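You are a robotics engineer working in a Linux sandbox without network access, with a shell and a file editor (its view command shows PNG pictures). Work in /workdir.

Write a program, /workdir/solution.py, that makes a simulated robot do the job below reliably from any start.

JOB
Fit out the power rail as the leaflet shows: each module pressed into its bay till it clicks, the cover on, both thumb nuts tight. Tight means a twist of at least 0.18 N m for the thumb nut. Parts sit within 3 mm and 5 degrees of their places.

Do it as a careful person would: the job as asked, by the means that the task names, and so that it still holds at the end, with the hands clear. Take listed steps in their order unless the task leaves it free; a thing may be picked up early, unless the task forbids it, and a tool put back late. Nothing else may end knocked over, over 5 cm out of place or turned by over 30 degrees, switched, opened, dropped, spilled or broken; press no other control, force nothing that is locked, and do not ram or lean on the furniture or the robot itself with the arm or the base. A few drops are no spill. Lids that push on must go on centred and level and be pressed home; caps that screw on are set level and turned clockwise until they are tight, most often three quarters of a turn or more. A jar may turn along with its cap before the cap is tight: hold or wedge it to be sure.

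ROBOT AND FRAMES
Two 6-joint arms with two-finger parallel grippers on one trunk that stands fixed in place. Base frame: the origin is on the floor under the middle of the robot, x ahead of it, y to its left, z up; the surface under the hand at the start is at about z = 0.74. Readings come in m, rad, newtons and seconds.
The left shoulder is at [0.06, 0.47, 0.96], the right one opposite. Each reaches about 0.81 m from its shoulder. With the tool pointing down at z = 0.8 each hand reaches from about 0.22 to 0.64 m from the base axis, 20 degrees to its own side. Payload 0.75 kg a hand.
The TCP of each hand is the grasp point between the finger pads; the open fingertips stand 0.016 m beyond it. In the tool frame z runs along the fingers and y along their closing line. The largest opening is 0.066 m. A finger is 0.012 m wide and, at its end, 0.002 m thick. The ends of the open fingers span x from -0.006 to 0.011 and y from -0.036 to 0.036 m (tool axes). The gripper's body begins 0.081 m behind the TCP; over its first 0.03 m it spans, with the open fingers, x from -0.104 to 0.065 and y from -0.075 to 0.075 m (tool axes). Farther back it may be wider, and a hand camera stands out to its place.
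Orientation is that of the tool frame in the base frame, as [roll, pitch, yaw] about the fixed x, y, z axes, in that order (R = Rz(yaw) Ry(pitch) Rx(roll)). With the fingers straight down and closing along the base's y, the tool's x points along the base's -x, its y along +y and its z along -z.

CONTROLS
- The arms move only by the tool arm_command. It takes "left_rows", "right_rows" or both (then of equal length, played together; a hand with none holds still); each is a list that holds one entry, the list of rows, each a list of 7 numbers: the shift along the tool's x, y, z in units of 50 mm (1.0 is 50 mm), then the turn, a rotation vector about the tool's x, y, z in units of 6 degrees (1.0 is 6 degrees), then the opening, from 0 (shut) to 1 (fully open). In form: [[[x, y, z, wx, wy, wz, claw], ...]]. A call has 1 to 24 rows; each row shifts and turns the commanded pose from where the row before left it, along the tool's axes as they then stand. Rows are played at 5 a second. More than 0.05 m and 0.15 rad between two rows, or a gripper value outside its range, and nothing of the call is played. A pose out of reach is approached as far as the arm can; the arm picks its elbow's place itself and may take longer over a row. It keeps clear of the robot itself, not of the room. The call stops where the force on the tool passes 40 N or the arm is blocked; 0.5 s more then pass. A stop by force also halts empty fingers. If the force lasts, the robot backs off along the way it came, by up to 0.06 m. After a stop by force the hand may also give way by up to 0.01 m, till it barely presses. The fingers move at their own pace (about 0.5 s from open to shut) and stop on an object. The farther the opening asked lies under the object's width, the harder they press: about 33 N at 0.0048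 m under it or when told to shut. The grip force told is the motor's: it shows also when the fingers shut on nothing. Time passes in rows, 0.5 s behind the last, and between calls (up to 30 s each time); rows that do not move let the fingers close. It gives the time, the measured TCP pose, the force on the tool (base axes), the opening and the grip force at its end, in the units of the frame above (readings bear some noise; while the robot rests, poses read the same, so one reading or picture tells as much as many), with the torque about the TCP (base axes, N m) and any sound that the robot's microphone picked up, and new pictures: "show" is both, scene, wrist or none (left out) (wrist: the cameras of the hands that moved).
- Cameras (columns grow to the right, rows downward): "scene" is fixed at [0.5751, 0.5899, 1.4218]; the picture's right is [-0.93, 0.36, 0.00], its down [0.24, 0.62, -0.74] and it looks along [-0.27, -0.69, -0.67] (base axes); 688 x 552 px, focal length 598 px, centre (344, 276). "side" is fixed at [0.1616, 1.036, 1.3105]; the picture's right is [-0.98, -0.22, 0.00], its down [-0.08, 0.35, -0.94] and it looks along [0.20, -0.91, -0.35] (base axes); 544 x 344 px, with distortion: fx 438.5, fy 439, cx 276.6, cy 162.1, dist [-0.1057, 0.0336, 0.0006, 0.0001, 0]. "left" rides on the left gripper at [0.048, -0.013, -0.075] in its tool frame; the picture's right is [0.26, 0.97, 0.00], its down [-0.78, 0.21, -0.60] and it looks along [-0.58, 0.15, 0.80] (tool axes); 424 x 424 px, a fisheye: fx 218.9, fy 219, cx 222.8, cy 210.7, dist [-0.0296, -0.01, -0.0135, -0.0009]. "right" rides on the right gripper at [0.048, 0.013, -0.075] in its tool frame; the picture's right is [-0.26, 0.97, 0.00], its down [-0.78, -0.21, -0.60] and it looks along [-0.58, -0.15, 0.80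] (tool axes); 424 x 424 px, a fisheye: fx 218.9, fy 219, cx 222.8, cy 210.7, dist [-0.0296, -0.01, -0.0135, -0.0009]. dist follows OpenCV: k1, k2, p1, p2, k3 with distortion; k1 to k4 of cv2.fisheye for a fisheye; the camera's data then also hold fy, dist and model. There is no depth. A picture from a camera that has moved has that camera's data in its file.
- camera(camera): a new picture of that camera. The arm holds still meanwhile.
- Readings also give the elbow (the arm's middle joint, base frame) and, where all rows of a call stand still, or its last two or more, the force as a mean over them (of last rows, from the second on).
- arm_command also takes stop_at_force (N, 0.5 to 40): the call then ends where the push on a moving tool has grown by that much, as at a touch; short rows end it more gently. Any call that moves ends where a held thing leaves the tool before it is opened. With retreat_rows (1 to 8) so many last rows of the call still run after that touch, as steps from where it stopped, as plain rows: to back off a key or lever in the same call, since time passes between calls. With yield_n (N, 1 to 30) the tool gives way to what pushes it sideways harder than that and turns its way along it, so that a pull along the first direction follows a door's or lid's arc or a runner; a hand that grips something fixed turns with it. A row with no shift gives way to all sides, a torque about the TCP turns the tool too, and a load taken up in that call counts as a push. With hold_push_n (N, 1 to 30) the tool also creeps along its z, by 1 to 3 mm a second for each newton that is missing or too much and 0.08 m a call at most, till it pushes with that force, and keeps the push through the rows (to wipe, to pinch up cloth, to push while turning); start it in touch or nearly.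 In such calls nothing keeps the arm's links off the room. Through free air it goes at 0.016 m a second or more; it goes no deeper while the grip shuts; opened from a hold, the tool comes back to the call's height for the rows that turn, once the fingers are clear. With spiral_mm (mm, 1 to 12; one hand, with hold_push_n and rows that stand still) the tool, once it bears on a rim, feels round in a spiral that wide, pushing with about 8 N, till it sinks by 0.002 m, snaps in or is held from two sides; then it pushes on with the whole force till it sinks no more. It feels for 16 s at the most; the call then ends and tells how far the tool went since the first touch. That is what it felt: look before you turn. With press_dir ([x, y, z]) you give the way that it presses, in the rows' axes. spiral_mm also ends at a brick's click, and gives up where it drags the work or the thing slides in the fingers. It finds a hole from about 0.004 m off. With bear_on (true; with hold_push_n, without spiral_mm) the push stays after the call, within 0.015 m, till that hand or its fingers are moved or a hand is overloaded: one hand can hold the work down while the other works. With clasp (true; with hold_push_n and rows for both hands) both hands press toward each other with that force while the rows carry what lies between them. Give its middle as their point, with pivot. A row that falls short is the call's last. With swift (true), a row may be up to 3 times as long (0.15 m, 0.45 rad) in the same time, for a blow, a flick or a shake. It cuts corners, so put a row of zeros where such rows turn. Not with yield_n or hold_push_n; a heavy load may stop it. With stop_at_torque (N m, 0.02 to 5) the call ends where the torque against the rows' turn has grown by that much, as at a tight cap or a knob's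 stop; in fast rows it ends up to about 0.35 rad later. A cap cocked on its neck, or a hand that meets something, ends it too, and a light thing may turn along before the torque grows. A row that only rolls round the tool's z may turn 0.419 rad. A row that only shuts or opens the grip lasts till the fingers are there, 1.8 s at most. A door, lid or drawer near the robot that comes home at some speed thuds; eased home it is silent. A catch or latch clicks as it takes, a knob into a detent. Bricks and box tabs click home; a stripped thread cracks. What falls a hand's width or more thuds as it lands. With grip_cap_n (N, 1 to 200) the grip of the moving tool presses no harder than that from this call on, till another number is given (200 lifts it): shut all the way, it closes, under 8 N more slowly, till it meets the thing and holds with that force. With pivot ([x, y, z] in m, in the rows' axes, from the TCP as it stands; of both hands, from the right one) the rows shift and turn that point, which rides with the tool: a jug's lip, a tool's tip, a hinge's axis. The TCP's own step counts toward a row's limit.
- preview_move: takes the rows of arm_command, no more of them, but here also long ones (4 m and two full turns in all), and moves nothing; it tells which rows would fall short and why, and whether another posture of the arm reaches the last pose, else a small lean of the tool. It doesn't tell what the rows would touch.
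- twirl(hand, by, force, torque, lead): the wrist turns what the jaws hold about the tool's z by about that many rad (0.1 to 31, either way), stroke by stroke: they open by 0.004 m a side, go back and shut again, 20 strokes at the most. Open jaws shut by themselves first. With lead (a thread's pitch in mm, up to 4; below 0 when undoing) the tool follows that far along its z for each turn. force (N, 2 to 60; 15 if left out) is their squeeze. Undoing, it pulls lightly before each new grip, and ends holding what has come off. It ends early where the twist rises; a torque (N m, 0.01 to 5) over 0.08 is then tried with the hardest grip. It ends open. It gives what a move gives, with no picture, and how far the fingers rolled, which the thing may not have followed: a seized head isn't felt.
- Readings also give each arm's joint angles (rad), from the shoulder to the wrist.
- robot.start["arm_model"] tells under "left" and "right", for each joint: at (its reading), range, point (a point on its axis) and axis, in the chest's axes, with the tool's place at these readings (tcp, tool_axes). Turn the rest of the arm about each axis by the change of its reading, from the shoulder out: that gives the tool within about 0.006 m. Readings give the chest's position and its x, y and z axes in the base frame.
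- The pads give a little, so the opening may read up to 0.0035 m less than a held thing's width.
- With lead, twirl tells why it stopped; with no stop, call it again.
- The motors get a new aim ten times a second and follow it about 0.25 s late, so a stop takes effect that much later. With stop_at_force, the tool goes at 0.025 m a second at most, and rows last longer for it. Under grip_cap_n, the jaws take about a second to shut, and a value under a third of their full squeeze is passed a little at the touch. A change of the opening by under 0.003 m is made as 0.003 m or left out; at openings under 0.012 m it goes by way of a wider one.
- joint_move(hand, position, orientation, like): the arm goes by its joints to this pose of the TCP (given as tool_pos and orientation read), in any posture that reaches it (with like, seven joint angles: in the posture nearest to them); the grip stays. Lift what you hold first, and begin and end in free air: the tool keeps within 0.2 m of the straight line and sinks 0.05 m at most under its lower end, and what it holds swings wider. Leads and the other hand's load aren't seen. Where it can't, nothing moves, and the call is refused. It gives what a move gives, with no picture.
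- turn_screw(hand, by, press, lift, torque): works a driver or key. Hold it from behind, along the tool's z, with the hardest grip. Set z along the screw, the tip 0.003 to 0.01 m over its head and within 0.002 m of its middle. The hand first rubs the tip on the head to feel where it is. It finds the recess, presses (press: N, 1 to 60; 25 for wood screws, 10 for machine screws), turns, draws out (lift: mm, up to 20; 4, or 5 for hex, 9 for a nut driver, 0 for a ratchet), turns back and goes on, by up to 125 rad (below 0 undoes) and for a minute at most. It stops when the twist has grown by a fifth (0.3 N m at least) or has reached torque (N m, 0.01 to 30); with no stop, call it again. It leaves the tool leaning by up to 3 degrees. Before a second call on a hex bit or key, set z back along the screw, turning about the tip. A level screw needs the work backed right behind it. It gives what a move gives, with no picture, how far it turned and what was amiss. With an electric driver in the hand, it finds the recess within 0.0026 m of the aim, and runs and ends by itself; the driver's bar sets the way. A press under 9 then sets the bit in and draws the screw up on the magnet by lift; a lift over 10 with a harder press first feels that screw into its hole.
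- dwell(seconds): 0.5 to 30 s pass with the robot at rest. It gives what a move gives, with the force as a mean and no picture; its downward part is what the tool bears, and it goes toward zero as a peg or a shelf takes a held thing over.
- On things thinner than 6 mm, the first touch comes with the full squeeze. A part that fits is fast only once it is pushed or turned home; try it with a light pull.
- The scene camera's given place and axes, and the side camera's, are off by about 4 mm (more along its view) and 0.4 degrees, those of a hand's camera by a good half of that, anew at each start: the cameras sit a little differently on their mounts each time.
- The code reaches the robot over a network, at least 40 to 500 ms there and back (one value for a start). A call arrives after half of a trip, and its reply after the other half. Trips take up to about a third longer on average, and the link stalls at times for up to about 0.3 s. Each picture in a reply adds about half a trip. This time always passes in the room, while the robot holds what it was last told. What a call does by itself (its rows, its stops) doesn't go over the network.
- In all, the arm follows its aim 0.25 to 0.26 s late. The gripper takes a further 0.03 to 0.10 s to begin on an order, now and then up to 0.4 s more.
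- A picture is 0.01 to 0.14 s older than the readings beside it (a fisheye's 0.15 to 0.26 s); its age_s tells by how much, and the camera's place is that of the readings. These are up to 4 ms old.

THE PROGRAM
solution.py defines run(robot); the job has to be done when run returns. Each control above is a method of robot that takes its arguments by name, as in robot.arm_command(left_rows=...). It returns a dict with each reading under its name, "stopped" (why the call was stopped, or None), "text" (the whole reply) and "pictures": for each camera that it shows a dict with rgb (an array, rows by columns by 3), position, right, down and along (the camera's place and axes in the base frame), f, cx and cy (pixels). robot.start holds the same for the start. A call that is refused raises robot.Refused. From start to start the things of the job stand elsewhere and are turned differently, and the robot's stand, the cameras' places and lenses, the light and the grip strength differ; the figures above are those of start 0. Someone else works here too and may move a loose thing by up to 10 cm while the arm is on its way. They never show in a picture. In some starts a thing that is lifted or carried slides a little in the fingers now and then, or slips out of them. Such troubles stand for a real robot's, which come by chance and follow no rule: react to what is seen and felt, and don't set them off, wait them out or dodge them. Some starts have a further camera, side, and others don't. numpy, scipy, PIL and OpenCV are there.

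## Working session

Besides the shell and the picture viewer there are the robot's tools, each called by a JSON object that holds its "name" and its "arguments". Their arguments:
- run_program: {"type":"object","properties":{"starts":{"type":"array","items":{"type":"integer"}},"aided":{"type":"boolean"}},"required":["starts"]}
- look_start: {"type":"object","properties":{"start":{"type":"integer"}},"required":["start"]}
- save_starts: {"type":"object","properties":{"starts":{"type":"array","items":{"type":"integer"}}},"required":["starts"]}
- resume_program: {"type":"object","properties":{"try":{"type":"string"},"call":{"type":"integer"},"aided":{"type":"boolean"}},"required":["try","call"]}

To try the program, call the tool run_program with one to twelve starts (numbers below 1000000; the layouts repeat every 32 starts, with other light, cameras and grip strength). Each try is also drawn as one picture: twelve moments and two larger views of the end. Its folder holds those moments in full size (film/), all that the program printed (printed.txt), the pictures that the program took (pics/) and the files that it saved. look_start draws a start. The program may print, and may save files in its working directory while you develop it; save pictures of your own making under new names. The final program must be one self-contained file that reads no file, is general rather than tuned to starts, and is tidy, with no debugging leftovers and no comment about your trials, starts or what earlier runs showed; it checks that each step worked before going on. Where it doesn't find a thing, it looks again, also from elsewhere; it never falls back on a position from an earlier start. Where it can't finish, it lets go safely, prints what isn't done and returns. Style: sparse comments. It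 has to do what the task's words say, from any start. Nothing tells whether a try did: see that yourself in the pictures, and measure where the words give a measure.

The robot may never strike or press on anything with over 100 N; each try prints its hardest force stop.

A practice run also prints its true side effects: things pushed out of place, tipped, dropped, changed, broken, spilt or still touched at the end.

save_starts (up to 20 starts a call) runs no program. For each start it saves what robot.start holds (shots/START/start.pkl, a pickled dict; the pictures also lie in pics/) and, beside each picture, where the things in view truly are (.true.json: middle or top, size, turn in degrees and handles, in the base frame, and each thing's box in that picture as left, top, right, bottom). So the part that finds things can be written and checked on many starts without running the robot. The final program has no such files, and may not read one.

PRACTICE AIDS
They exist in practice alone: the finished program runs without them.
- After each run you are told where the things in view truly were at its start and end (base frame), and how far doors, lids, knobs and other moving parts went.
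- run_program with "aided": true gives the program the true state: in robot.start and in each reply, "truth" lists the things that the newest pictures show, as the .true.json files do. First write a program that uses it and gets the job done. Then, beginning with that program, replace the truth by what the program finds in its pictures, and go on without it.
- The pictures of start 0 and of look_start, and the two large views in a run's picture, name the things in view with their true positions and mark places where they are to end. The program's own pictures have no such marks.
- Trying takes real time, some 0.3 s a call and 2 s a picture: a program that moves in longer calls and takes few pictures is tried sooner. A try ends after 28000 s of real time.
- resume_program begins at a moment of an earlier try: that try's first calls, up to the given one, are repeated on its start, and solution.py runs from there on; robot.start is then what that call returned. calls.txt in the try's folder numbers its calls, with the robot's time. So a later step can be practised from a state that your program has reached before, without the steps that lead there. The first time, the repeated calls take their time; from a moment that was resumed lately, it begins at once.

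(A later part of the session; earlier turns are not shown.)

```bash
cd /workdir; cat src/00_head* src/10_kin* src/20_cam* src/30_fit*
```

```text
"""Fits out the power rail: four modules, the cover and two thumb nuts."""
import copy
import itertools
import math

import cv2
import numpy as np
from scipy.optimize import least_squares
from scipy.spatial.transform import Rotation

X, Y, Z = np.eye(3)
MM = 0.001
DEG = math.pi / 180
SIDES = (-1, 1)
random = np.random.default_rng(0)


class Trouble(Exception):
    """A step did not work."""


# ---------------------------------------------------------------- poses (4 x 4, single or stacked)

def norm(v):
    return np.sqrt(np.einsum("...i,...i", v, v))


def unit(v):
    return v / norm(v)[..., None]


def rot(vector):
    vector = np.asarray(vector, float)
    return Rotation.from_rotvec(vector.reshape(-1, 3)).as_matrix().reshape(*vector.shape, 3)


def spin(axis, angle):
    return rot(np.multiply.outer(angle, axis))


def rotvec(T):
    return Rotation.from_matrix(T[..., :3, :3].reshape(-1, 3, 3)).as_rotvec().reshape(*T.shape[:-2], 3)


def pose(position=(0, 0, 0), axes=np.eye(3)):
    T = np.zeros(np.broadcast_shapes(np.shape(position)[:-1], axes.shape[:-2]) + (4, 4))
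    T[..., :3, :3], T[..., :3, 3], T[..., 3, 3] = axes, position, 1
    return T


def place(T):
    return T[..., :3, 3]


def inv(T):
    back = T[..., :3, :3].swapaxes(-1, -2)
    return pose(-(back @ T[..., :3, 3:])[..., 0], back)


def apply(T, points):
    points = np.asarray(points, float)
    return points @ T[..., :3, :3].swapaxes(-1, -2) + (place(T) if points.ndim == 1 else place(T)[..., None, :])


def shifted(T, by):
    return pose(place(T) + by, T[..., :3, :3])


def turned(T, vector, about):
    return pose(about, rot(vector)) @ shifted(T, -about)


def nudged(T, step):
    return pose(place(T) + step[..., :3], rot(step[..., 3:]) @ T[..., :3, :3])


def offset(T, origin):
    return np.concatenate([place(T) - place(origin), rotvec(T @ inv(origin))], -1)


def apart(A, B):
    step = offset(A, B)
    return norm(step[..., :3]), norm(step[..., 3:])


def between(A, B, shares):
    return nudged(A, np.multiply.outer(shares, offset(B, A)))


def leeway(shift, turn):
    """Six numbers from mm and degrees, each given once or for every axis."""
    return np.concatenate([np.ones(3) * shift * MM, np.ones(3) * turn * DEG])


def tool_axes(heading, lean):
    """Fingers point down and lean towards the heading; the camera is on the rear side."""
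    return spin(Z, heading) @ spin(Y, math.pi - lean)


def tilt(T):
    return np.arccos(np.clip(T[..., 2, 2], -1, 1))


def level(T):
    return pose(place(T), spin(Z, np.arctan2(T[..., 1, 0], T[..., 0, 0])))


# ---------------------------------------------------------------- arm geometry

class Chain:
    """Closed-form kinematics. Angles: swing, shoulder, elbow, forearm roll, wrist pitch, tool roll."""

    JOINTS = [0, 1, 3, 4, 5, 6]

    def __init__(self, start, side):
        model = start["arm_model"][side]
        points, axes, at, ranges = (np.array(model[key])[self.JOINTS] for key in ("point", "axis", "at", "range"))
        self.shoulder = points[1] + start["chest position"]
        upper, fore, hand = points[2] - points[1], points[4] - points[2], model["tcp"] - points[4]
        self.upper, self.fore, self.hand = norm(upper), norm(fore), norm(hand)
        self.crank = math.acos(upper[2] / self.upper) - at[1]
        self.sign = np.sign([axes[0, 2], 1, 1, axes[3] @ fore, 1, axes[5] @ hand])
        self.limits = np.sort(ranges * self.sign[:, None]).T

    def forward(self, q):
        swing, shoulder, elbow, twist, pitch, roll = np.moveaxis(q, -1, 0)
        R = spin(Z, swing)
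        point = self.shoulder + (R @ spin(Y, shoulder + self.crank))[..., 2] * self.upper
        R = R @ spin(Y, shoulder + elbow)
        point = point + R[..., 2] * self.fore
        R = R @ spin(Z, twist) @ spin(Y, pitch) @ spin(Z, roll)
        return pose(point + R[..., 2] * self.hand, R)

    def wrist(self, T):
        """The wrist's place as seen from the shoulder."""
        return place(T) - T[..., :3, 2] * self.hand - self.shoulder

    def inverse(self, T):
        w = self.wrist(T)
        cosine = (norm(w) ** 2 - self.upper ** 2 - self.fore ** 2) / (2 * self.upper * self.fore)
        bend = np.arccos(np.clip(cosine, -1, 1))
        lift = np.arctan2(self.fore * np.sin(bend), self.upper + self.fore * np.cos(bend))
        swing = np.arctan2(w[..., 1], w[..., 0])
        slope = np.arctan2(norm(w[..., :2]), w[..., 2]) - lift
        M = (spin(Z, swing) @ spin(Y, slope + bend)).swapaxes(-1, -2) @ T[..., :3, :3]
        return np.stack([swing, slope - self.crank, bend + self.crank, np.arctan2(M[..., 1, 2], M[..., 0, 2]),
                         tilt(M), np.arctan2(M[..., 2, 1], -M[..., 2, 0])], -1)

    def jacobian(self, q):
        return offset(self.forward(q + 1e-6 * np.eye(6)), self.forward(q)).T / 1e-6


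# ---------------------------------------------------------------- pictures

ANY = np.zeros(3)
LIGHT = np.ones(3) / 3
DARK = -LIGHT
WARM = np.array([0.7, 0.0, -0.7])


def sample(image, pixels):
    flat = np.asarray(pixels, np.float32).reshape(-1, 2)
    grid = np.zeros(((len(flat) // 1024 + 1) * 1024, 2), np.float32)
    grid[:len(flat)] = flat
    values = cv2.remap(image, grid.reshape(-1, 1024, 2), None, cv2.INTER_LINEAR)
    return values.reshape(-1, *image.shape[2:])[:len(flat)].reshape(pixels.shape[:-1] + image.shape[2:])


class Picture:
    """A picture of a hand's fisheye camera. The mask tells which pixels show the room."""

    DIRECTIONS = 12

    def __init__(self, shot):
        self.rgb = cv2.GaussianBlur(np.asarray(shot["rgb"], np.float32), (0, 0), 0.6)
        self.fx, self.fy, self.cx, self.cy = (float(shot[key]) for key in ("f", "fy", "cx", "cy"))
        self.lens = [float(k) for k in shot["dist"][3::-1]]
        axes = np.array([shot["right"], shot["down"], shot["along"]], float).T
        self.T = pose(shot["position"], Rotation.from_matrix(axes).as_matrix())
        self.mask = np.zeros(self.rgb.shape[:2], np.uint8)
        self.mask[3:-3, 3:-3] = 255
        self.maps = {}

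    def taken_from(self, T):
        same = copy.copy(self)
        same.T = T
        return same

    def pixels(self, points):
        """Pixels of points in the camera's own frame."""
        x, y, z = np.moveaxis(points, -1, 0)
        r = np.sqrt(x * x + y * y) + 1e-12
        angle = np.minimum(np.arctan2(r, z), 1.35)
        square, bend = angle * angle, 0.0
        for k in self.lens:
            bend = (bend + k) * square
        scale = (1 + bend) * angle / r
        return np.stack([x * scale * self.fx + self.cx, y * scale * self.fy + self.cy], -1)

    def project(self, points):
        return self.pixels(apply(inv(self.T), points))

    def blank(self, solid):
        """Takes a convex solid, given by its points, out of the mask."""
        hull = cv2.convexHull(np.round(self.project(solid)).astype(np.int32))
        cv2.fillConvexPoly(self.mask, hull, 0)
        cv2.polylines(self.mask, [hull], True, 0, 7)

    def shows(self, points):
        own = apply(inv(self.T), points)
        return (sample(self.mask, self.pixels(own)) > 250) & (own[..., 2] > 0.47 * norm(own))

    def visible(self, shape, T, others=()):
        """The edge points of a shape at T that this picture shows."""
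        eye = apply(inv(T), place(self.T))
        edges = shape.outline(eye)
        edges = edges[self.shows(apply(T, edges[:, 0]))]
        edges = edges[~shape.hides(edges[:, 0], eye, -0.25 * MM)]
        for other in others:
            points = apply(inv(other.T) @ T, edges[:, 0])
            edges = edges[~other.shape.hides(points, apply(inv(other.T), place(self.T)), 0.5 * MM)]
        return edges

    def trace(self, edges, T):
        """Pixels of the edge points and their inward normals in the picture."""
        seen = inv(self.T) @ T
        at = self.pixels(apply(seen, edges[:, 0]))
        along, inward = (self.pixels(apply(seen, edges[:, 0] + 1e-4 * edges[:, k])) - at for k in (1, 2))
        normal = unit(along + 1e-12)[..., ::-1] * [1, -1]
        return at, normal * np.where((normal * inward).sum(-1) < 0, -1, 1)[..., None]

    def steps(self, at, normal, cue, reach):
        """Distance to the best colour step along each normal, and how far it can be trusted."""
        pitch = 0.5 if reach < 5 else 1.0
        t = np.arange(-reach - 2 * pitch, reach + 2.1 * pitch, pitch)
        line = at[:, None] + t[:, None] * normal[:, None]
        aside = (normal[:, ::-1] * [1.2, -1.2])[:, None]
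        profile = sum(sample(self.rgb, line + k * aside) for k in (-1, 0, 1)) / 3
        level = profile.mean(1, keepdims=True)
        level = 0.5 * level + 0.5 * level.mean(2, keepdims=True) + 15
        slope = (profile[:, 2:] - profile[:, :-2]) / (2 * pitch * level)
        response = np.where(cue.any(1)[:, None], (slope * cue[:, None]).sum(2), np.sqrt((slope ** 2).mean(2)))
        left, mid, right = response[:, :-2], response[:, 1:-1], response[:, 2:]
        t = t[2:-2]
        merit = ((mid > left) & (mid >= right)) * np.sqrt(np.clip(mid, 0, 0.25)) * np.exp(-(t / reach) ** 2)
        best = np.arange(len(at)), merit.argmax(1)
        fraction = 0.5 * (left - right)[best] / np.minimum((left - 2 * mid + right)[best], -1e-9)
        trust = (merit[best] > 0) * np.clip((mid[best] - 0.01) / 0.04, 0, 1)
        return t[best[1]] + pitch * np.clip(fraction, -1, 1), trust

    def equations(self, edges, T, reach):
        """How a small shift and turn of T moves the edges, and how far they should move."""
        at, normal = self.trace(edges, T)
        points = apply(T, edges[:, 0])
        pull = np.stack([((self.project(points + 1e-5 * e) - at) * normal).sum(1) / 1e-5 for e in (X, Y, Z)], 1)
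        return np.hstack([pull, np.cross(points - place(T), pull)]), *self.steps(at, normal, edges[:, 3], reach)

    def edge_distances(self):
        """For each direction, each pixel's distance in quarter pixels to a faint and to a clear edge that runs that way."""
        soft = np.log(cv2.GaussianBlur(self.rgb, (0, 0), 0.6) + 15)
        gx, gy = (cv2.Sobel(soft, -1, *order, scale=1 / 8) for order in ((1, 0), (0, 1)))
        xx, yy, xy = (product @ np.float32(LIGHT) for product in (gx * gx, gy * gy, gx * gy))
        angle, size = 0.5 * np.arctan2(2 * xy, xx - yy), np.sqrt(xx + yy)
        grid = np.stack(np.meshgrid(*(np.arange(n) for n in size.shape[::-1])), -1)
        across = np.stack([np.cos(angle), np.sin(angle)], -1)
        crest = (size >= sample(size, grid + across)) & (size >= sample(size, grid - across)) & (self.mask > 0)
        ways = [np.cos(2 * (angle - k * math.pi / self.DIRECTIONS)) > 0.85 for k in range(self.DIRECTIONS)]
        return [[cv2.convertScaleAbs(cv2.distanceTransform(np.uint8(~(crest & way & (size > least))), cv2.DIST_L2, 3).clip(0, 63), alpha=4)
                 for least in (0.018, 0.05)] for way in ways]

    def edge_map(self, spread):
        if not self.maps:
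            self.maps["distances"] = self.edge_distances()
        if spread not in self.maps:
            nearness = np.float32(0.5 * np.exp(-0.5 * (np.arange(256) / 4 / spread) ** 2))
            layers = [cv2.LUT(faint, nearness) + cv2.LUT(clear, nearness) for faint, clear in self.maps["distances"]]
            self.maps[spread] = np.int8([120 * layer - 84 * cv2.blur(layer, (27, 27)) for layer in layers])
        return self.maps[spread]

    def rate(self, shape, edges, poses, spread):
        """A rough measure of how well the edge points at each of many poses match, and how many count."""
        seen = inv(self.T) @ poses
        points, ahead = (np.float32(apply(seen, edges[:, 0] + step * edges[:, 1])) for step in (0, MM))
        at = self.pixels(points)
        run = self.pixels(ahead) - at
        way = np.rint(np.arctan2(run[..., 0], -run[..., 1]) / math.pi * self.DIRECTIONS).astype(int) % self.DIRECTIONS
        u, v = (np.clip(np.rint(at[..., k]).astype(int), 0, self.mask.shape[1 - k] - 1) for k in (0, 1))
        counts = (self.mask[v, u] > 0) & (points[..., 2] > 0.47 * norm(points))
        counts &= ~shape.hides(edges[:, 0], place(inv(seen))[:, None], -0.25 * MM)
        return np.stack([(self.edge_map(spread)[way, v, u] * counts).sum(1), counts.sum(1)])


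# ---------------------------------------------------------------- fitting shapes to pictures

class Shape:
    """Edges to look for and solids that block the view, given in mm and kept in m.

    An edge point holds its place, its direction, the way to its inner side and the colour step going inward."""

    def __init__(self, spacing):
        self.spacing = spacing
        self.edges = np.zeros((0, 4, 3))
        self.boxes = []
        self.barrels = []

    def add(self, points, along, inward, cue):
        rows = np.stack(np.broadcast_arrays(points * MM, along, inward, cue), 1)
        self.edges = np.concatenate([self.edges, rows])

    def line(self, a, b, inward=Z, cue=ANY, trim=1.0):
        a, b = np.array(a, float), np.array(b, float)
        length = norm(b - a) - 2 * trim
        count = max(1, int(length / self.spacing))
        self.add(a + np.outer(trim + (np.arange(count) + 0.5) / count * length, unit(b - a)), unit(b - a), inward, cue)

    def rectangle(self, centre, half_u, half_v, cue=ANY, trim=1.0, v=Y):
        centre = np.array(centre, float)
        for k in SIDES:
            self.line(centre + k * half_v * v - half_u * X, centre + k * half_v * v + half_u * X, -k * v, cue, trim)
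            self.line(centre + k * half_u * X - half_v * v, centre + k * half_u * X + half_v * v, -k * X, cue, trim)

    def circle(self, centre, radius, cue=ANY, count=12):
        out = spin(Z, np.arange(count) * 2 * math.pi / count)[..., 0]
        self.add(centre + radius * out, np.cross(Z, out), -out, cue)

    def box(self, corner, opposite):
        self.boxes.append(np.sort([corner, opposite], 0) * MM)

    def barrel(self, foot, radius, height):
        self.barrels.append((np.array(foot) * MM, radius * MM, height * MM))

    def joined(self, *others):
        """This shape together with others, each given with its place."""
        whole = Shape(self.spacing)
        for shape, at in ((self, np.zeros(3)), *others):
            whole.edges = np.concatenate([whole.edges, shape.edges + np.outer([1, 0, 0, 0], at)])
            whole.boxes += [box + at for box in shape.boxes]
            whole.barrels += [(foot + at, radius, height) for foot, radius, height in shape.barrels]
        return whole

    def solids(self):
        """The corner points of each solid."""
        ring = spin(Z, np.arange(12) * math.pi / 6)[..., 0]
        return ([np.array(list(itertools.product(*box.T))) for box in self.boxes]
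                + [np.vstack([foot + ring * radius, foot + ring * radius + Z * height])
                   for foot, radius, height in self.barrels])

    def outline(self, eye):
        """All edge points, with the flanks of the round pieces as seen from the eye."""
        rows = [self.edges]
        for foot, radius, height in self.barrels:
            to = (eye - foot)[:2]
            half = math.acos(min(1, radius / (norm(to) + 1e-9)))
            for out in spin(Z, math.atan2(to[1], to[0]) + half * np.array(SIDES))[..., 0]:
                rows.append([[foot + out * radius + Z * z, Z, -out, ANY] for z in np.arange(1.5 * MM, height - MM, 2 * MM)])
        return np.concatenate(rows)

    def hides(self, points, eye, margin):
        """Which of the points this shape hides from the eye, all in its own frame."""
        start, ray = (np.moveaxis(v, -1, 0).astype(np.float32, order="C")
                      for v in np.broadcast_arrays(points, eye - points + 1e-9))
        pace, hidden = 1 / ray, np.zeros(ray.shape[1:], bool)

        def span(axis, low, high):
            a, b = (float(low - margin) - start[axis]) * pace[axis], (float(high + margin) - start[axis]) * pace[axis]
            return np.minimum(a, b), np.maximum(a, b)

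        def overlap(*spans):
            near, far = 0, 1
            for a, b in spans:
                near, far = np.maximum(near, a), np.minimum(far, b)
            return near < far

        for low, high in self.boxes:
            hidden |= overlap(*(span(axis, low[axis], high[axis]) for axis in range(3)))
        for foot, radius, height in self.barrels:
            x, y, square = start[0] - foot[0], start[1] - foot[1], ray[0] ** 2 + ray[1] ** 2
            middle = -(x * ray[0] + y * ray[1]) / square
            half = np.sqrt(np.maximum(middle ** 2 - (x ** 2 + y ** 2 - (radius + margin) ** 2) / square, 0))
            hidden |= overlap((middle - half, middle + half), span(2, foot[2], foot[2] + height))
        return hidden


class Fit:
    """A pose, the share of the edge points that agree with it, their number and the information they give."""

    def __init__(self, T, score=0.0, count=0, info=np.zeros((6, 6))):
        self.T, self.score, self.count, self.info = T, score, count, info


def refine(pictures, shape, T, slack, others=(), reaches=(6, 4, 3, 3, 2, 2, 1.5), expected=None):
    """Moves T till the shape's edges lie on those of the pictures. Slack is how far it may be from the expected pose."""
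    stiff = np.diag(1 / np.square(slack))
    fit = Fit(T)
    for k, reach in enumerate(reaches):
        if k % 3 == 0:
            seen = [(picture, picture.visible(shape, fit.T, others)) for picture in pictures]
        rows = [picture.equations(edges, fit.T, reach) for picture, edges in seen if len(edges)]
        if not rows:
            return Fit(T)
        J, distance, trust = (np.concatenate(part) for part in zip(*rows))
        step, drift = np.zeros(6), offset(fit.T, T if expected is None else expected)
        for _ in range(4):
            weight = trust / (1 + ((distance - J @ step) / (0.3 * reach)) ** 2) ** 2 / (0.5 + 0.15 * reach) ** 2
            info = (J.T * weight) @ J
            step = np.linalg.solve(info + stiff, (J.T * weight) @ distance - stiff @ drift)
        agree = trust * np.exp(-0.5 * ((distance - J @ step) / 0.6) ** 2)
        fit = Fit(nudged(fit.T, step), agree.sum() / (len(agree) + 5), len(agree), info)
    return fit


def search(pictures, shape, guesses, scatter, others=(), spreads=(4, 3, 2), finalists=6, slack=None, expected=None):
    """The best fit near any of many guessed poses. Scatter is how far the nearest guess may be off."""
    edges = shape.edges[random.permutation(len(shape.edges))[:130]]
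    for k, spread in enumerate(spreads):
        if k:
            parents = guesses[random.integers(0, random.integers(1, min(len(guesses), 240) + 1, 1500))]
            guesses = np.concatenate([guesses[:60], nudged(parents, random.normal(size=(1500, 6)) * scatter / k)])
        batches = np.array_split(guesses, len(guesses) // 1000 + 1)
        match, count = sum(np.hstack([p.rate(shape, edges, batch, spread) for batch in batches]) for p in pictures)
        guesses = guesses[np.argsort(-match / (count + 0.5 * count.max() + 1))]
    fits = []
    while len(guesses) and len(fits) < finalists:
        fits.append(refine(pictures, shape, guesses[0], 4 * scatter if slack is None else slack, others, expected=expected))
        guesses = guesses[norm(offset(guesses, guesses[0]) / scatter) > 2.5]
    return max(fits, key=lambda fit: fit.score * fit.count / (fit.count + 20))


def refit(picture, shape, T, doubt, others=()):
    """Fits a shape that is within about the doubt of T."""
    guesses = nudged(T, random.normal(size=(1500, 6)) * doubt)
    return search([picture], shape, guesses, np.minimum(0.6 * doubt, leeway(1.2, 2)), others, (3, 2), 4, doubt, T)
```

```bash
cd /workdir; cat src/40_parts* src/50_arm* src/60_terrain*
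```

```text
# ---------------------------------------------------------------- the kit
# Each part has its origin in the middle of its underside, x along the rail to the right and y to the back.

ORDER = ("red", "white", "white", "blue")
BAYS = (-76.5, -25.5, 25.5, 76.5)
STUDS = (-124.0, 124.0)
FLOOR, RIM, BLOCK, STUD_TOP = 8.0, 34.0, 46.0, 63.0
LATCH = 9.5
SHOULDER, MODULE_TOP, COVER_TOP, NUT_TOP = 37.4, 46.0, 8.0, 16.0
BOARD_AT, COVER_AT = np.array([0, -60, 0]) * MM, np.array([0, -118, 12]) * MM
BOARD_TOP = 0.75
LEAFLET_SLOPE = np.array([0, math.cos(60 * DEG), math.sin(60 * DEG)])


def rail_shape():
    shape = Shape(4)
    shape.rectangle((0, 0, RIM), 142, 29, trim=7)
    shape.rectangle((0, -29, 17), 100, 6, DARK, v=Z)
    for k in SIDES:
        shape.box((-142, k * 22.9, 0), (142, k * 29, RIM))
        shape.box((k * 99.4, -29, 0), (k * 142, 29, RIM))
        shape.box((k * 108.5, -21.8, RIM), (k * 139.5, 21.8, BLOCK))
        shape.rectangle((k * 124, 0, BLOCK), 15.5, 21.8, trim=3)
        shape.barrel((k * 124, 0, BLOCK), 3, STUD_TOP - BLOCK)
    for x in BAYS:
        shape.box((x + 22.9, -29, 0), (x + 28.1, 29, RIM))
        shape.line((x - 22, -22.9, RIM), (x + 22, -22.9, RIM), Y, DARK)
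        shape.line((x - 4, 25.9, RIM), (x + 4, 25.9, RIM), -Y, DARK, 0)
        for k in SIDES:
            shape.line((x + k * 22.9, -22, RIM), (x + k * 22.9, 22, RIM), -k * X, DARK)
            shape.line((x + k * 4, 22.9, RIM), (x + k * 22.9, 22.9, RIM), -Y, DARK)
            shape.line((x + k * 3.7, 23, RIM), (x + k * 3.7, 26, RIM), -k * X, DARK)
            for y in (-11, 0, 11):
                shape.line((x - 10, y + k * 1.7, 8.4), (x + 10, y + k * 1.7, 8.4), -k * Y, WARM)
    return shape


def cover_shape():
    shape = Shape(5)
    shape.rectangle((0, 0, 0), 142, 29, DARK, 7)
    shape.rectangle((0, 0, COVER_TOP), 142, 29, trim=7)
    for k in SIDES:
        shape.box((-142, k * 20.15, 0), (142, k * 29, COVER_TOP))
        shape.box((k * 96.65, -29, 0), (k * 142, 29, COVER_TOP))
        shape.circle((k * 124, 0, COVER_TOP), 3.5)
    for x in BAYS:
        shape.box((x + 20.15, -29, 0), (x + 30.85, 29, COVER_TOP))
        shape.rectangle((x, 0, 0), 20.15, 20.15, LIGHT, 2)
        shape.rectangle((x, 0, COVER_TOP), 20.15, 20.15, trim=2)
    return shape


def closed_shape():
    """The rail with its modules and its cover."""
    shape, top = Shape(4), BLOCK + COVER_TOP
    shape.box((-142, -29, 0), (142, 29, RIM))
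    shape.box((-139.5, -22, RIM), (139.5, 22, BLOCK))
    shape.box((-142, -29, BLOCK), (142, 29, top))
    shape.rectangle((0, -29, 17), 100, 6, DARK, v=Z)
    shape.rectangle((0, 0, BLOCK), 142, 29, DARK, 7)
    shape.rectangle((0, 0, top), 142, 29, trim=7)
    for x, colour in zip(BAYS, ORDER):
        shape.rectangle((x, 0, top), 19.4, 19.4, X if colour == "red" else Z, 2)
    for x in STUDS:
        shape.barrel((x, 0, top), 3, STUD_TOP - top - 0.5)
    return shape


def board_shape():
    shape = Shape(9)
    shape.rectangle((0, 0, 0), 305.5, 100.7, -WARM, 4)
    return shape


def leaflet_shape():
    """The origin is the middle of its lower edge."""
    shape = Shape(14)
    shape.rectangle(150 * LEAFLET_SLOPE, 210, 150, Z, 8, LEAFLET_SLOPE)
    for length in range(20, 300, 40):
        shape.box((-208, length * LEAFLET_SLOPE[1] + 2, -8), (208, 190, length * LEAFLET_SLOPE[2]))
    return shape


def module_shape(colour):
    """A module without its rib."""
    shape = Shape(3.5)
    shape.box((-22.5, -22.5, 0), (22.5, 22.5, SHOULDER))
    shape.box((-19.4, -19.4, SHOULDER), (19.4, 19.4, MODULE_TOP - 0.9))
    for half, low, high in ((22.5, 0.8, SHOULDER), (19.4, SHOULDER, MODULE_TOP)):
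        shape.rectangle((0, 0, high), half, half, trim=2)
        for i, k in itertools.product(SIDES, SIDES):
            shape.line((i * half, k * half, low), (i * half, k * half, high), X)
    shape.rectangle((0, 0, 0.8), 22.5, 22.5, trim=2)
    if colour == "red":
        shape.rectangle((0, 0, MODULE_TOP + 0.45), 9.5, 13.5, -X)
    for k in SIDES:
        if colour == "white":
            shape.circle((k * 9.5, 0, MODULE_TOP - 0.9), 2.4, DARK, 10)
        if colour == "blue":
            shape.rectangle((0, k * 8, MODULE_TOP + 0.4), 6.7, 3, -Z, 0)
    return shape


def rib_shape():
    shape = Shape(1.2)
    shape.box((-3.1, 22.5, 0), (3.1, 25, 22))
    shape.box((-22.5, -22.5, 0), (22.5, 22.5, SHOULDER))
    shape.rectangle((0, 25, 11), 3.1, 11, trim=0.3, v=Z)
    shape.rectangle((0, 22.5, 11), 3.1, 11, trim=0.3, v=Z)
    return shape


def nut_shape():
    shape = Shape(2)
    for radius, low, high in ((8, 0, 4), (13, 4, NUT_TOP)):
        shape.barrel((0, 0, low), radius, high - low)
        shape.circle((0, 0, low), radius, count=3 * radius)
    shape.circle((0, 0, NUT_TOP), 13, count=39)
    for z in (0, NUT_TOP):
        shape.circle((0, 0, z), 3.15, DARK, 14)
    return shape


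RAIL, COVER, BOARD, RIB, NUT = rail_shape(), cover_shape(), board_shape(), rib_shape(), nut_shape()
CLOSED, LEAFLET = closed_shape(), leaflet_shape()
MODULES = {colour: module_shape(colour) for colour in ORDER}
KIT = RAIL.joined((COVER, COVER_AT), (BOARD, BOARD_AT))


# ---------------------------------------------------------------- the hand

def taper(near, far, steps, across=3):
    """Points on a solid between two cross-sections, each (x from, x to, y from, y to, z) in mm."""
    points = []
    for x0, x1, y0, y1, z in np.linspace(near, far, steps):
        points += itertools.product(np.linspace(x0, x1, across), (y0, y1), [z])
    return np.array(points) * MM


PAD = np.array([3, 0, 9]) * MM
NIP = np.array([3, 0, 13]) * MM
TIP = np.array([3, 0, 17]) * MM
HEEL = np.array([8.25, 0, 17]) * MM
WIDEST = 66 * MM
BLADE = taper((-2, 8.5, 0, 2, 17), (-21, 19, 5, 24.5, -37), 8)
KNUCKLE = taper((-21, 23, 5, 26, -36), (-26, 30, 6, 26, -66), 3)
BODY = [taper((-30, 30, -76, 76, -68), (-30, 30, -76, 76, -102), 2),
        taper((-30, 30, -35, 35, -68), (-30, 30, -35, 35, -102), 2),
        taper((38, 65, -30, 30, -62), (38, 65, -30, 30, -95), 2),
        taper((38, 65, -10, 10, -62), (38, 65, -10, 10, -95), 2),
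        taper((-112, -30, -23, 23, -82), (-112, -30, -23, 23, -135), 2, 5),
        taper((-35, 35, -35, 35, -130), (-35, 35, -35, 35, -235), 4)]


def both_fingers(points, gap):
    return [(points + Y * gap / 2) * [1, k, 1] for k in SIDES]


def finger_shape(gap):
    shape = Shape(2)
    for k in SIDES:
        y = gap / 2 / MM
        shape.line((-1.9, k * (y + 0.2), 15.6), (-23.6, k * (y + 6.1), -44.4), X, DARK)
        shape.line((8, k * (y + 2.1), 17.6), (15.7, k * (y + 17), -19.4), -X, DARK)
        shape.line((0, k * (y + 0.2), 17.2), (7, k * (y + 0.2), 17.2), -Z, DARK, 0.4)
    return shape


# ---------------------------------------------------------------- moving an arm

class Arm:
    """One arm. The poses it takes and tells are true ones: the errors of its readings are taken out."""

    STRETCH = 0.597
    STIFFNESS = np.array([500, 295, 450, 200, 190, 100])
    STILL = np.array([0.5, 0.5, 0.8, 2.5, 2.0, 3.0]) * 1e-3

    def __init__(self, robot, side):
        self.robot, self.side = robot, side
        self.outward = 1 if side == "left" else -1
        self.chain = Chain(robot.start, side)
        self.reply = robot.start
        self.command = self.reading()
        self.claw = min(self.gap / WIDEST, 1.0)
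        self.errors = np.zeros(6)
        self.mount = inv(self.command) @ Picture(robot.start["pictures"][side]).T
        # How far each joint rests from its aim after moving up and after moving down its range.
        self.lag = np.array([[-2.5, -6, -8, -4, 1, -3], [2.5, 36, 2, 3, 8, 4]]) * 1e-3
        self.load = self.grip = None

    def reading(self):
        axes = Rotation.from_euler("xyz", self.reply[self.side + "_orientation"]).as_matrix()
        return pose(self.reply[self.side + "_tool_pos"], axes)

    @property
    def T(self):
        return self.chain.forward(self.chain.inverse(self.reading()) + self.errors)

    @property
    def gap(self):
        return self.reply[self.side + "_finger_gap"]

    @property
    def force(self):
        return np.array(self.reply.get(self.side + "_mean force", self.reply[self.side + "_contact_force"]))

    def angles(self, T):
        return self.chain.inverse(T) - self.errors

    def strain(self, T):
        """Zero for a comfortable pose, infinite for one that is out of reach."""
        q = self.angles(T)
        stretch = norm(self.chain.wrist(T))
        margin = np.minimum(q - self.chain.limits[0], self.chain.limits[1] - q).min(-1)
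        ahead = self.chain.wrist(T)[..., 0]
        possible = (stretch < self.STRETCH - 0.004) & (stretch > 0.2) & (margin > 0.04) & (q[..., 4] > 0.3) & (ahead > 0.1)
        effort = (np.maximum(stretch - 0.56, 0) / 0.04) ** 2 + np.maximum(0.6 - q[..., 4], 0) + np.maximum(0.25 - margin, 0)
        return np.where(possible, effort, np.inf)

    def within_reach(self, T):
        wrist = self.chain.wrist(T)
        spare = np.sqrt(np.maximum(self.STRETCH ** 2 - wrist[..., 2] ** 2, 0)) - norm(wrist[..., :2])
        return shifted(T, unit(wrist * [1, 1, 0]) * np.minimum(spare, 0)[..., None])

    def lag_scale(self, T):
        """The shoulder's friction grows with the arm's overhang."""
        scale = np.ones((2, 6))
        scale[1, 1] = norm((place(T) - self.chain.shoulder)[:2]) / 0.6
        return scale

    def send(self, aims, rest=1, **options):
        """Plays commanded poses as they are. Tells whether the call ran to its end."""
        rows = []
        for aim in aims:
            distance, angle = apart(aim, self.command)
            count = max(1, math.ceil(distance / 0.048), math.ceil(angle / 0.145))
            for point in between(self.command, aim, np.arange(1, count + 1) / count):
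                step = inv(self.command) @ point
                rows.append([*(place(step) / 0.05).tolist(), *(rotvec(step) / (6 * DEG)).tolist(), self.claw])
                self.command = point
        rows += [[0.0] * 6 + [self.claw]] * rest
        self.heard = ""
        for first in range(0, len(rows), 24):
            self.reply = self.robot.arm_command(**{self.side + "_rows": [rows[first:first + 24]]}, **options)
            self.heard += self.reply["text"]
            if self.reply["stopped"]:
                self.command = self.reading()
                return False
        return True

    def follow(self, path, free=True, **options):
        """Goes through true poses, aiming past each by the joints' friction."""
        q, lag = self.chain.inverse(self.reading()), self.lag * self.lag_scale(self.T)
        aim = np.clip(self.chain.inverse(self.command), q - lag.max(0), q - lag.min(0))
        began, falling, aims = q, np.zeros(6, int), []
        for T in self.within_reach(np.reshape(path, (-1, 4, 4))):
            goal = self.angles(T)
            moves = np.abs(goal - q) > self.STILL
            falling = np.where(moves, goal < q, falling)
            aim = np.where(moves, goal - np.choose(falling, self.lag * self.lag_scale(T)), aim)
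            q = np.where(moves, goal, q)
            aims.append(self.chain.forward(aim))
        if not self.send(aims, **options):
            return False
        if free:
            scale = self.lag_scale(self.T)
            rests = self.chain.inverse(self.reading()) - aim
            surprise = (rests - np.choose(falling, self.lag * scale)) * (np.abs(q - began) > 2 * self.STILL)
            if np.abs(surprise).max() > 0.045:
                self.command = self.chain.forward(aim + surprise)
            else:
                joints = falling, np.arange(6)
                self.lag[joints] += 0.5 * surprise / scale[joints]
        return True

    def line(self, A, B, step=12 * MM):
        distance, angle = apart(A, B)
        count = max(1, math.ceil(distance / step), math.ceil(angle / 0.12))
        return between(A, B, np.arange(1, count + 1) / count)

    def sweep(self, A, B):
        """From A to B by the joints, never lower than the straight line."""
        a, b = self.chain.inverse(A), self.chain.inverse(B)
        count = max(1, math.ceil(np.abs(b - a).max() / 0.12), math.ceil(apart(A, B)[0] / 0.035))
        shares = np.arange(1, count + 1) / count
        path = self.chain.forward(a + np.outer(shares, b - a))
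        path[:, 2, 3] = np.maximum(path[:, 2, 3], A[2, 3] + shares * (B[2, 3] - A[2, 3]))
        return self.within_reach(path)

    def go(self, T, step=12 * MM, **options):
        return self.follow(self.line(self.T, T, step), **options)

    def settle(self, T, tolerance=0.7 * MM, tries=3):
        """Corrects the last millimetres. The wrist moves in jerks, so it is left alone where it can be."""
        for _ in range(tries):
            miss = offset(T, self.T)
            if norm(miss[3:]) > 0.6 * DEG:
                self.go(T)
            elif norm(miss[:3]) > tolerance:
                q = self.chain.inverse(self.T)
                J = self.chain.jacobian(q)[:3, :3]
                q[:3] += J.T @ np.linalg.solve(J @ J.T + 0.08 ** 2 * np.eye(3), miss[:3])
                self.follow(self.chain.forward(q))

    def bear(self, path, force, point, **options):
        """Goes through poses in touch with something, aiming past them so that the joints' springs
        exert a force at a point of the tool. The shoulder keeps bearing down throughout."""
        path = self.within_reach(np.reshape(path, (-1, 4, 4)))
        q, falling, aims = self.chain.inverse(self.reading()), None, []
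        for T, load in zip(path, np.broadcast_to(force, (len(path), 3))):
            goal = self.angles(T)
            torques = self.chain.jacobian(goal).T @ np.concatenate([load, np.cross(T[:3, :3] @ point, load)])
            moves = np.abs(goal - q) > 2 * self.STILL
            falling = np.where(moves, goal < q, torques < 0 if falling is None else falling) & (np.arange(6) != 1)
            q = np.where(moves, goal, q)
            aims.append(self.chain.forward(goal + torques / self.STIFFNESS - np.choose(falling, self.lag * self.lag_scale(T))))
        return self.send(aims, **options)

    def open(self, gap):
        self.claw = float(np.clip(gap / WIDEST, 0, 1))
        self.send([], rest=3)

    def shoot(self):
        """A new picture, with its true place and with the fingers masked."""
        picture = Picture(self.robot.camera(camera=self.side)["pictures"][self.side])
        picture.angles, picture.tool = self.chain.inverse(self.reading()), self.T
        picture.T = picture.tool @ self.mount
        for solid in both_fingers(BLADE, self.gap) + both_fingers(KNUCKLE, self.gap):
            picture.blank(apply(picture.tool, solid))
        picture.mask[370:] = 0
        return picture

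    def find_mount(self):
        """Finds where the camera really sits from where it sees the open fingers."""
        picture = Picture(self.robot.camera(camera=self.side)["pictures"][self.side])
        picture.T = self.mount
        guesses = nudged(np.eye(4), random.normal(size=(1500, 6)) * leeway(2.5, 0.15))
        fit = search([picture], finger_shape(self.gap), guesses, leeway(1, 0.05), finalists=3)
        if fit.score > 0.5:
            self.mount = inv(fit.T) @ self.mount


# ---------------------------------------------------------------- things and the room between them

class Thing:
    """Its seat is its pose on the rail, once it is there."""

    def __init__(self, name, shape, T):
        self.name, self.shape, self.T, self.seat = name, shape, T, None


class Terrain:
    """A height map of the table with what stands on it."""

    CELL = 2 * MM
    CORNER = np.array([0.0, -0.8])
    SIZE = (500, 800)

    def __init__(self, board, leaflet, things):
        cells = np.stack(np.meshgrid(*(np.arange(n) for n in self.SIZE), [0], indexing="ij"), -1)[:, :, 0]
        points = cells * self.CELL + [*self.CORNER, 0]
        along, back, _ = np.moveaxis(apply(inv(board), points), -1, 0)
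        height = np.where(back < -0.175, -0.02, 0.01 * ((np.abs(along) < 0.31) & (np.abs(back) < 0.105)))
        height = np.where(np.abs(along) > 0.385, np.where(np.abs(along) > 0.45, 0.12, 0.03), height)
        along, back, _ = np.moveaxis(apply(inv(level(leaflet)), points), -1, 0)
        height = np.where((np.abs(along) < 0.218) & (back > -0.008), np.minimum(0.026 + 1.75 * back, 0.28), height)
        self.height = np.float32(board[2, 3] - 0.01 + height)
        for thing in things:
            for solid in thing.shape.solids():
                corners = apply(thing.T, solid)
                patch = np.zeros(self.SIZE, np.uint8)
                cv2.fillConvexPoly(patch, cv2.convexHull(self.cells(corners)[:, ::-1]), 1)
                self.height = np.maximum(self.height, patch * np.float32(corners[:, 2].max()))
        self.grown = {}

    def cells(self, points):
        cells = np.round((points[..., :2] - self.CORNER) / self.CELL).astype(np.int32)
        return np.clip(cells, 0, np.array(self.SIZE, np.int32) - 1)

    def top(self, points, margin):
        """The highest level within the margin of each point; with a margin below zero, the lowest."""
        radius = round(margin / self.CELL)
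        if radius not in self.grown:
            disc = cv2.getStructuringElement(cv2.MORPH_ELLIPSE, (2 * abs(radius) + 1,) * 2)
            self.grown[radius] = (cv2.dilate if radius > 0 else cv2.erode)(self.height, disc)
        cells = self.cells(points)
        return self.grown[radius][cells[..., 0], cells[..., 1]]

    def headroom(self, points, margin):
        return (points[..., 2] - self.top(points, margin)).min(-1)

    def clears(self, tools, gap, aside=0.0, above=0.0):
        """Whether the hand at each pose stays clear, with so much more to spare sideways and below."""
        blades = np.vstack(both_fingers(BLADE, gap))
        body = np.vstack(both_fingers(KNUCKLE, gap) + BODY)
        return ((self.headroom(apply(tools, blades), 2 * MM + aside) > 1.5 * MM + above)
                & (self.headroom(apply(tools, body), 6 * MM + aside) > 4 * MM + above))

    def open_between(self, eyes, target, keep_off):
        along = np.linspace(0, 1, 30)[:, None]
        near = target + unit(eyes - target) * keep_off
        return self.headroom(near[:, None] + along * (eyes - near)[:, None], 2 * MM) > 0
```

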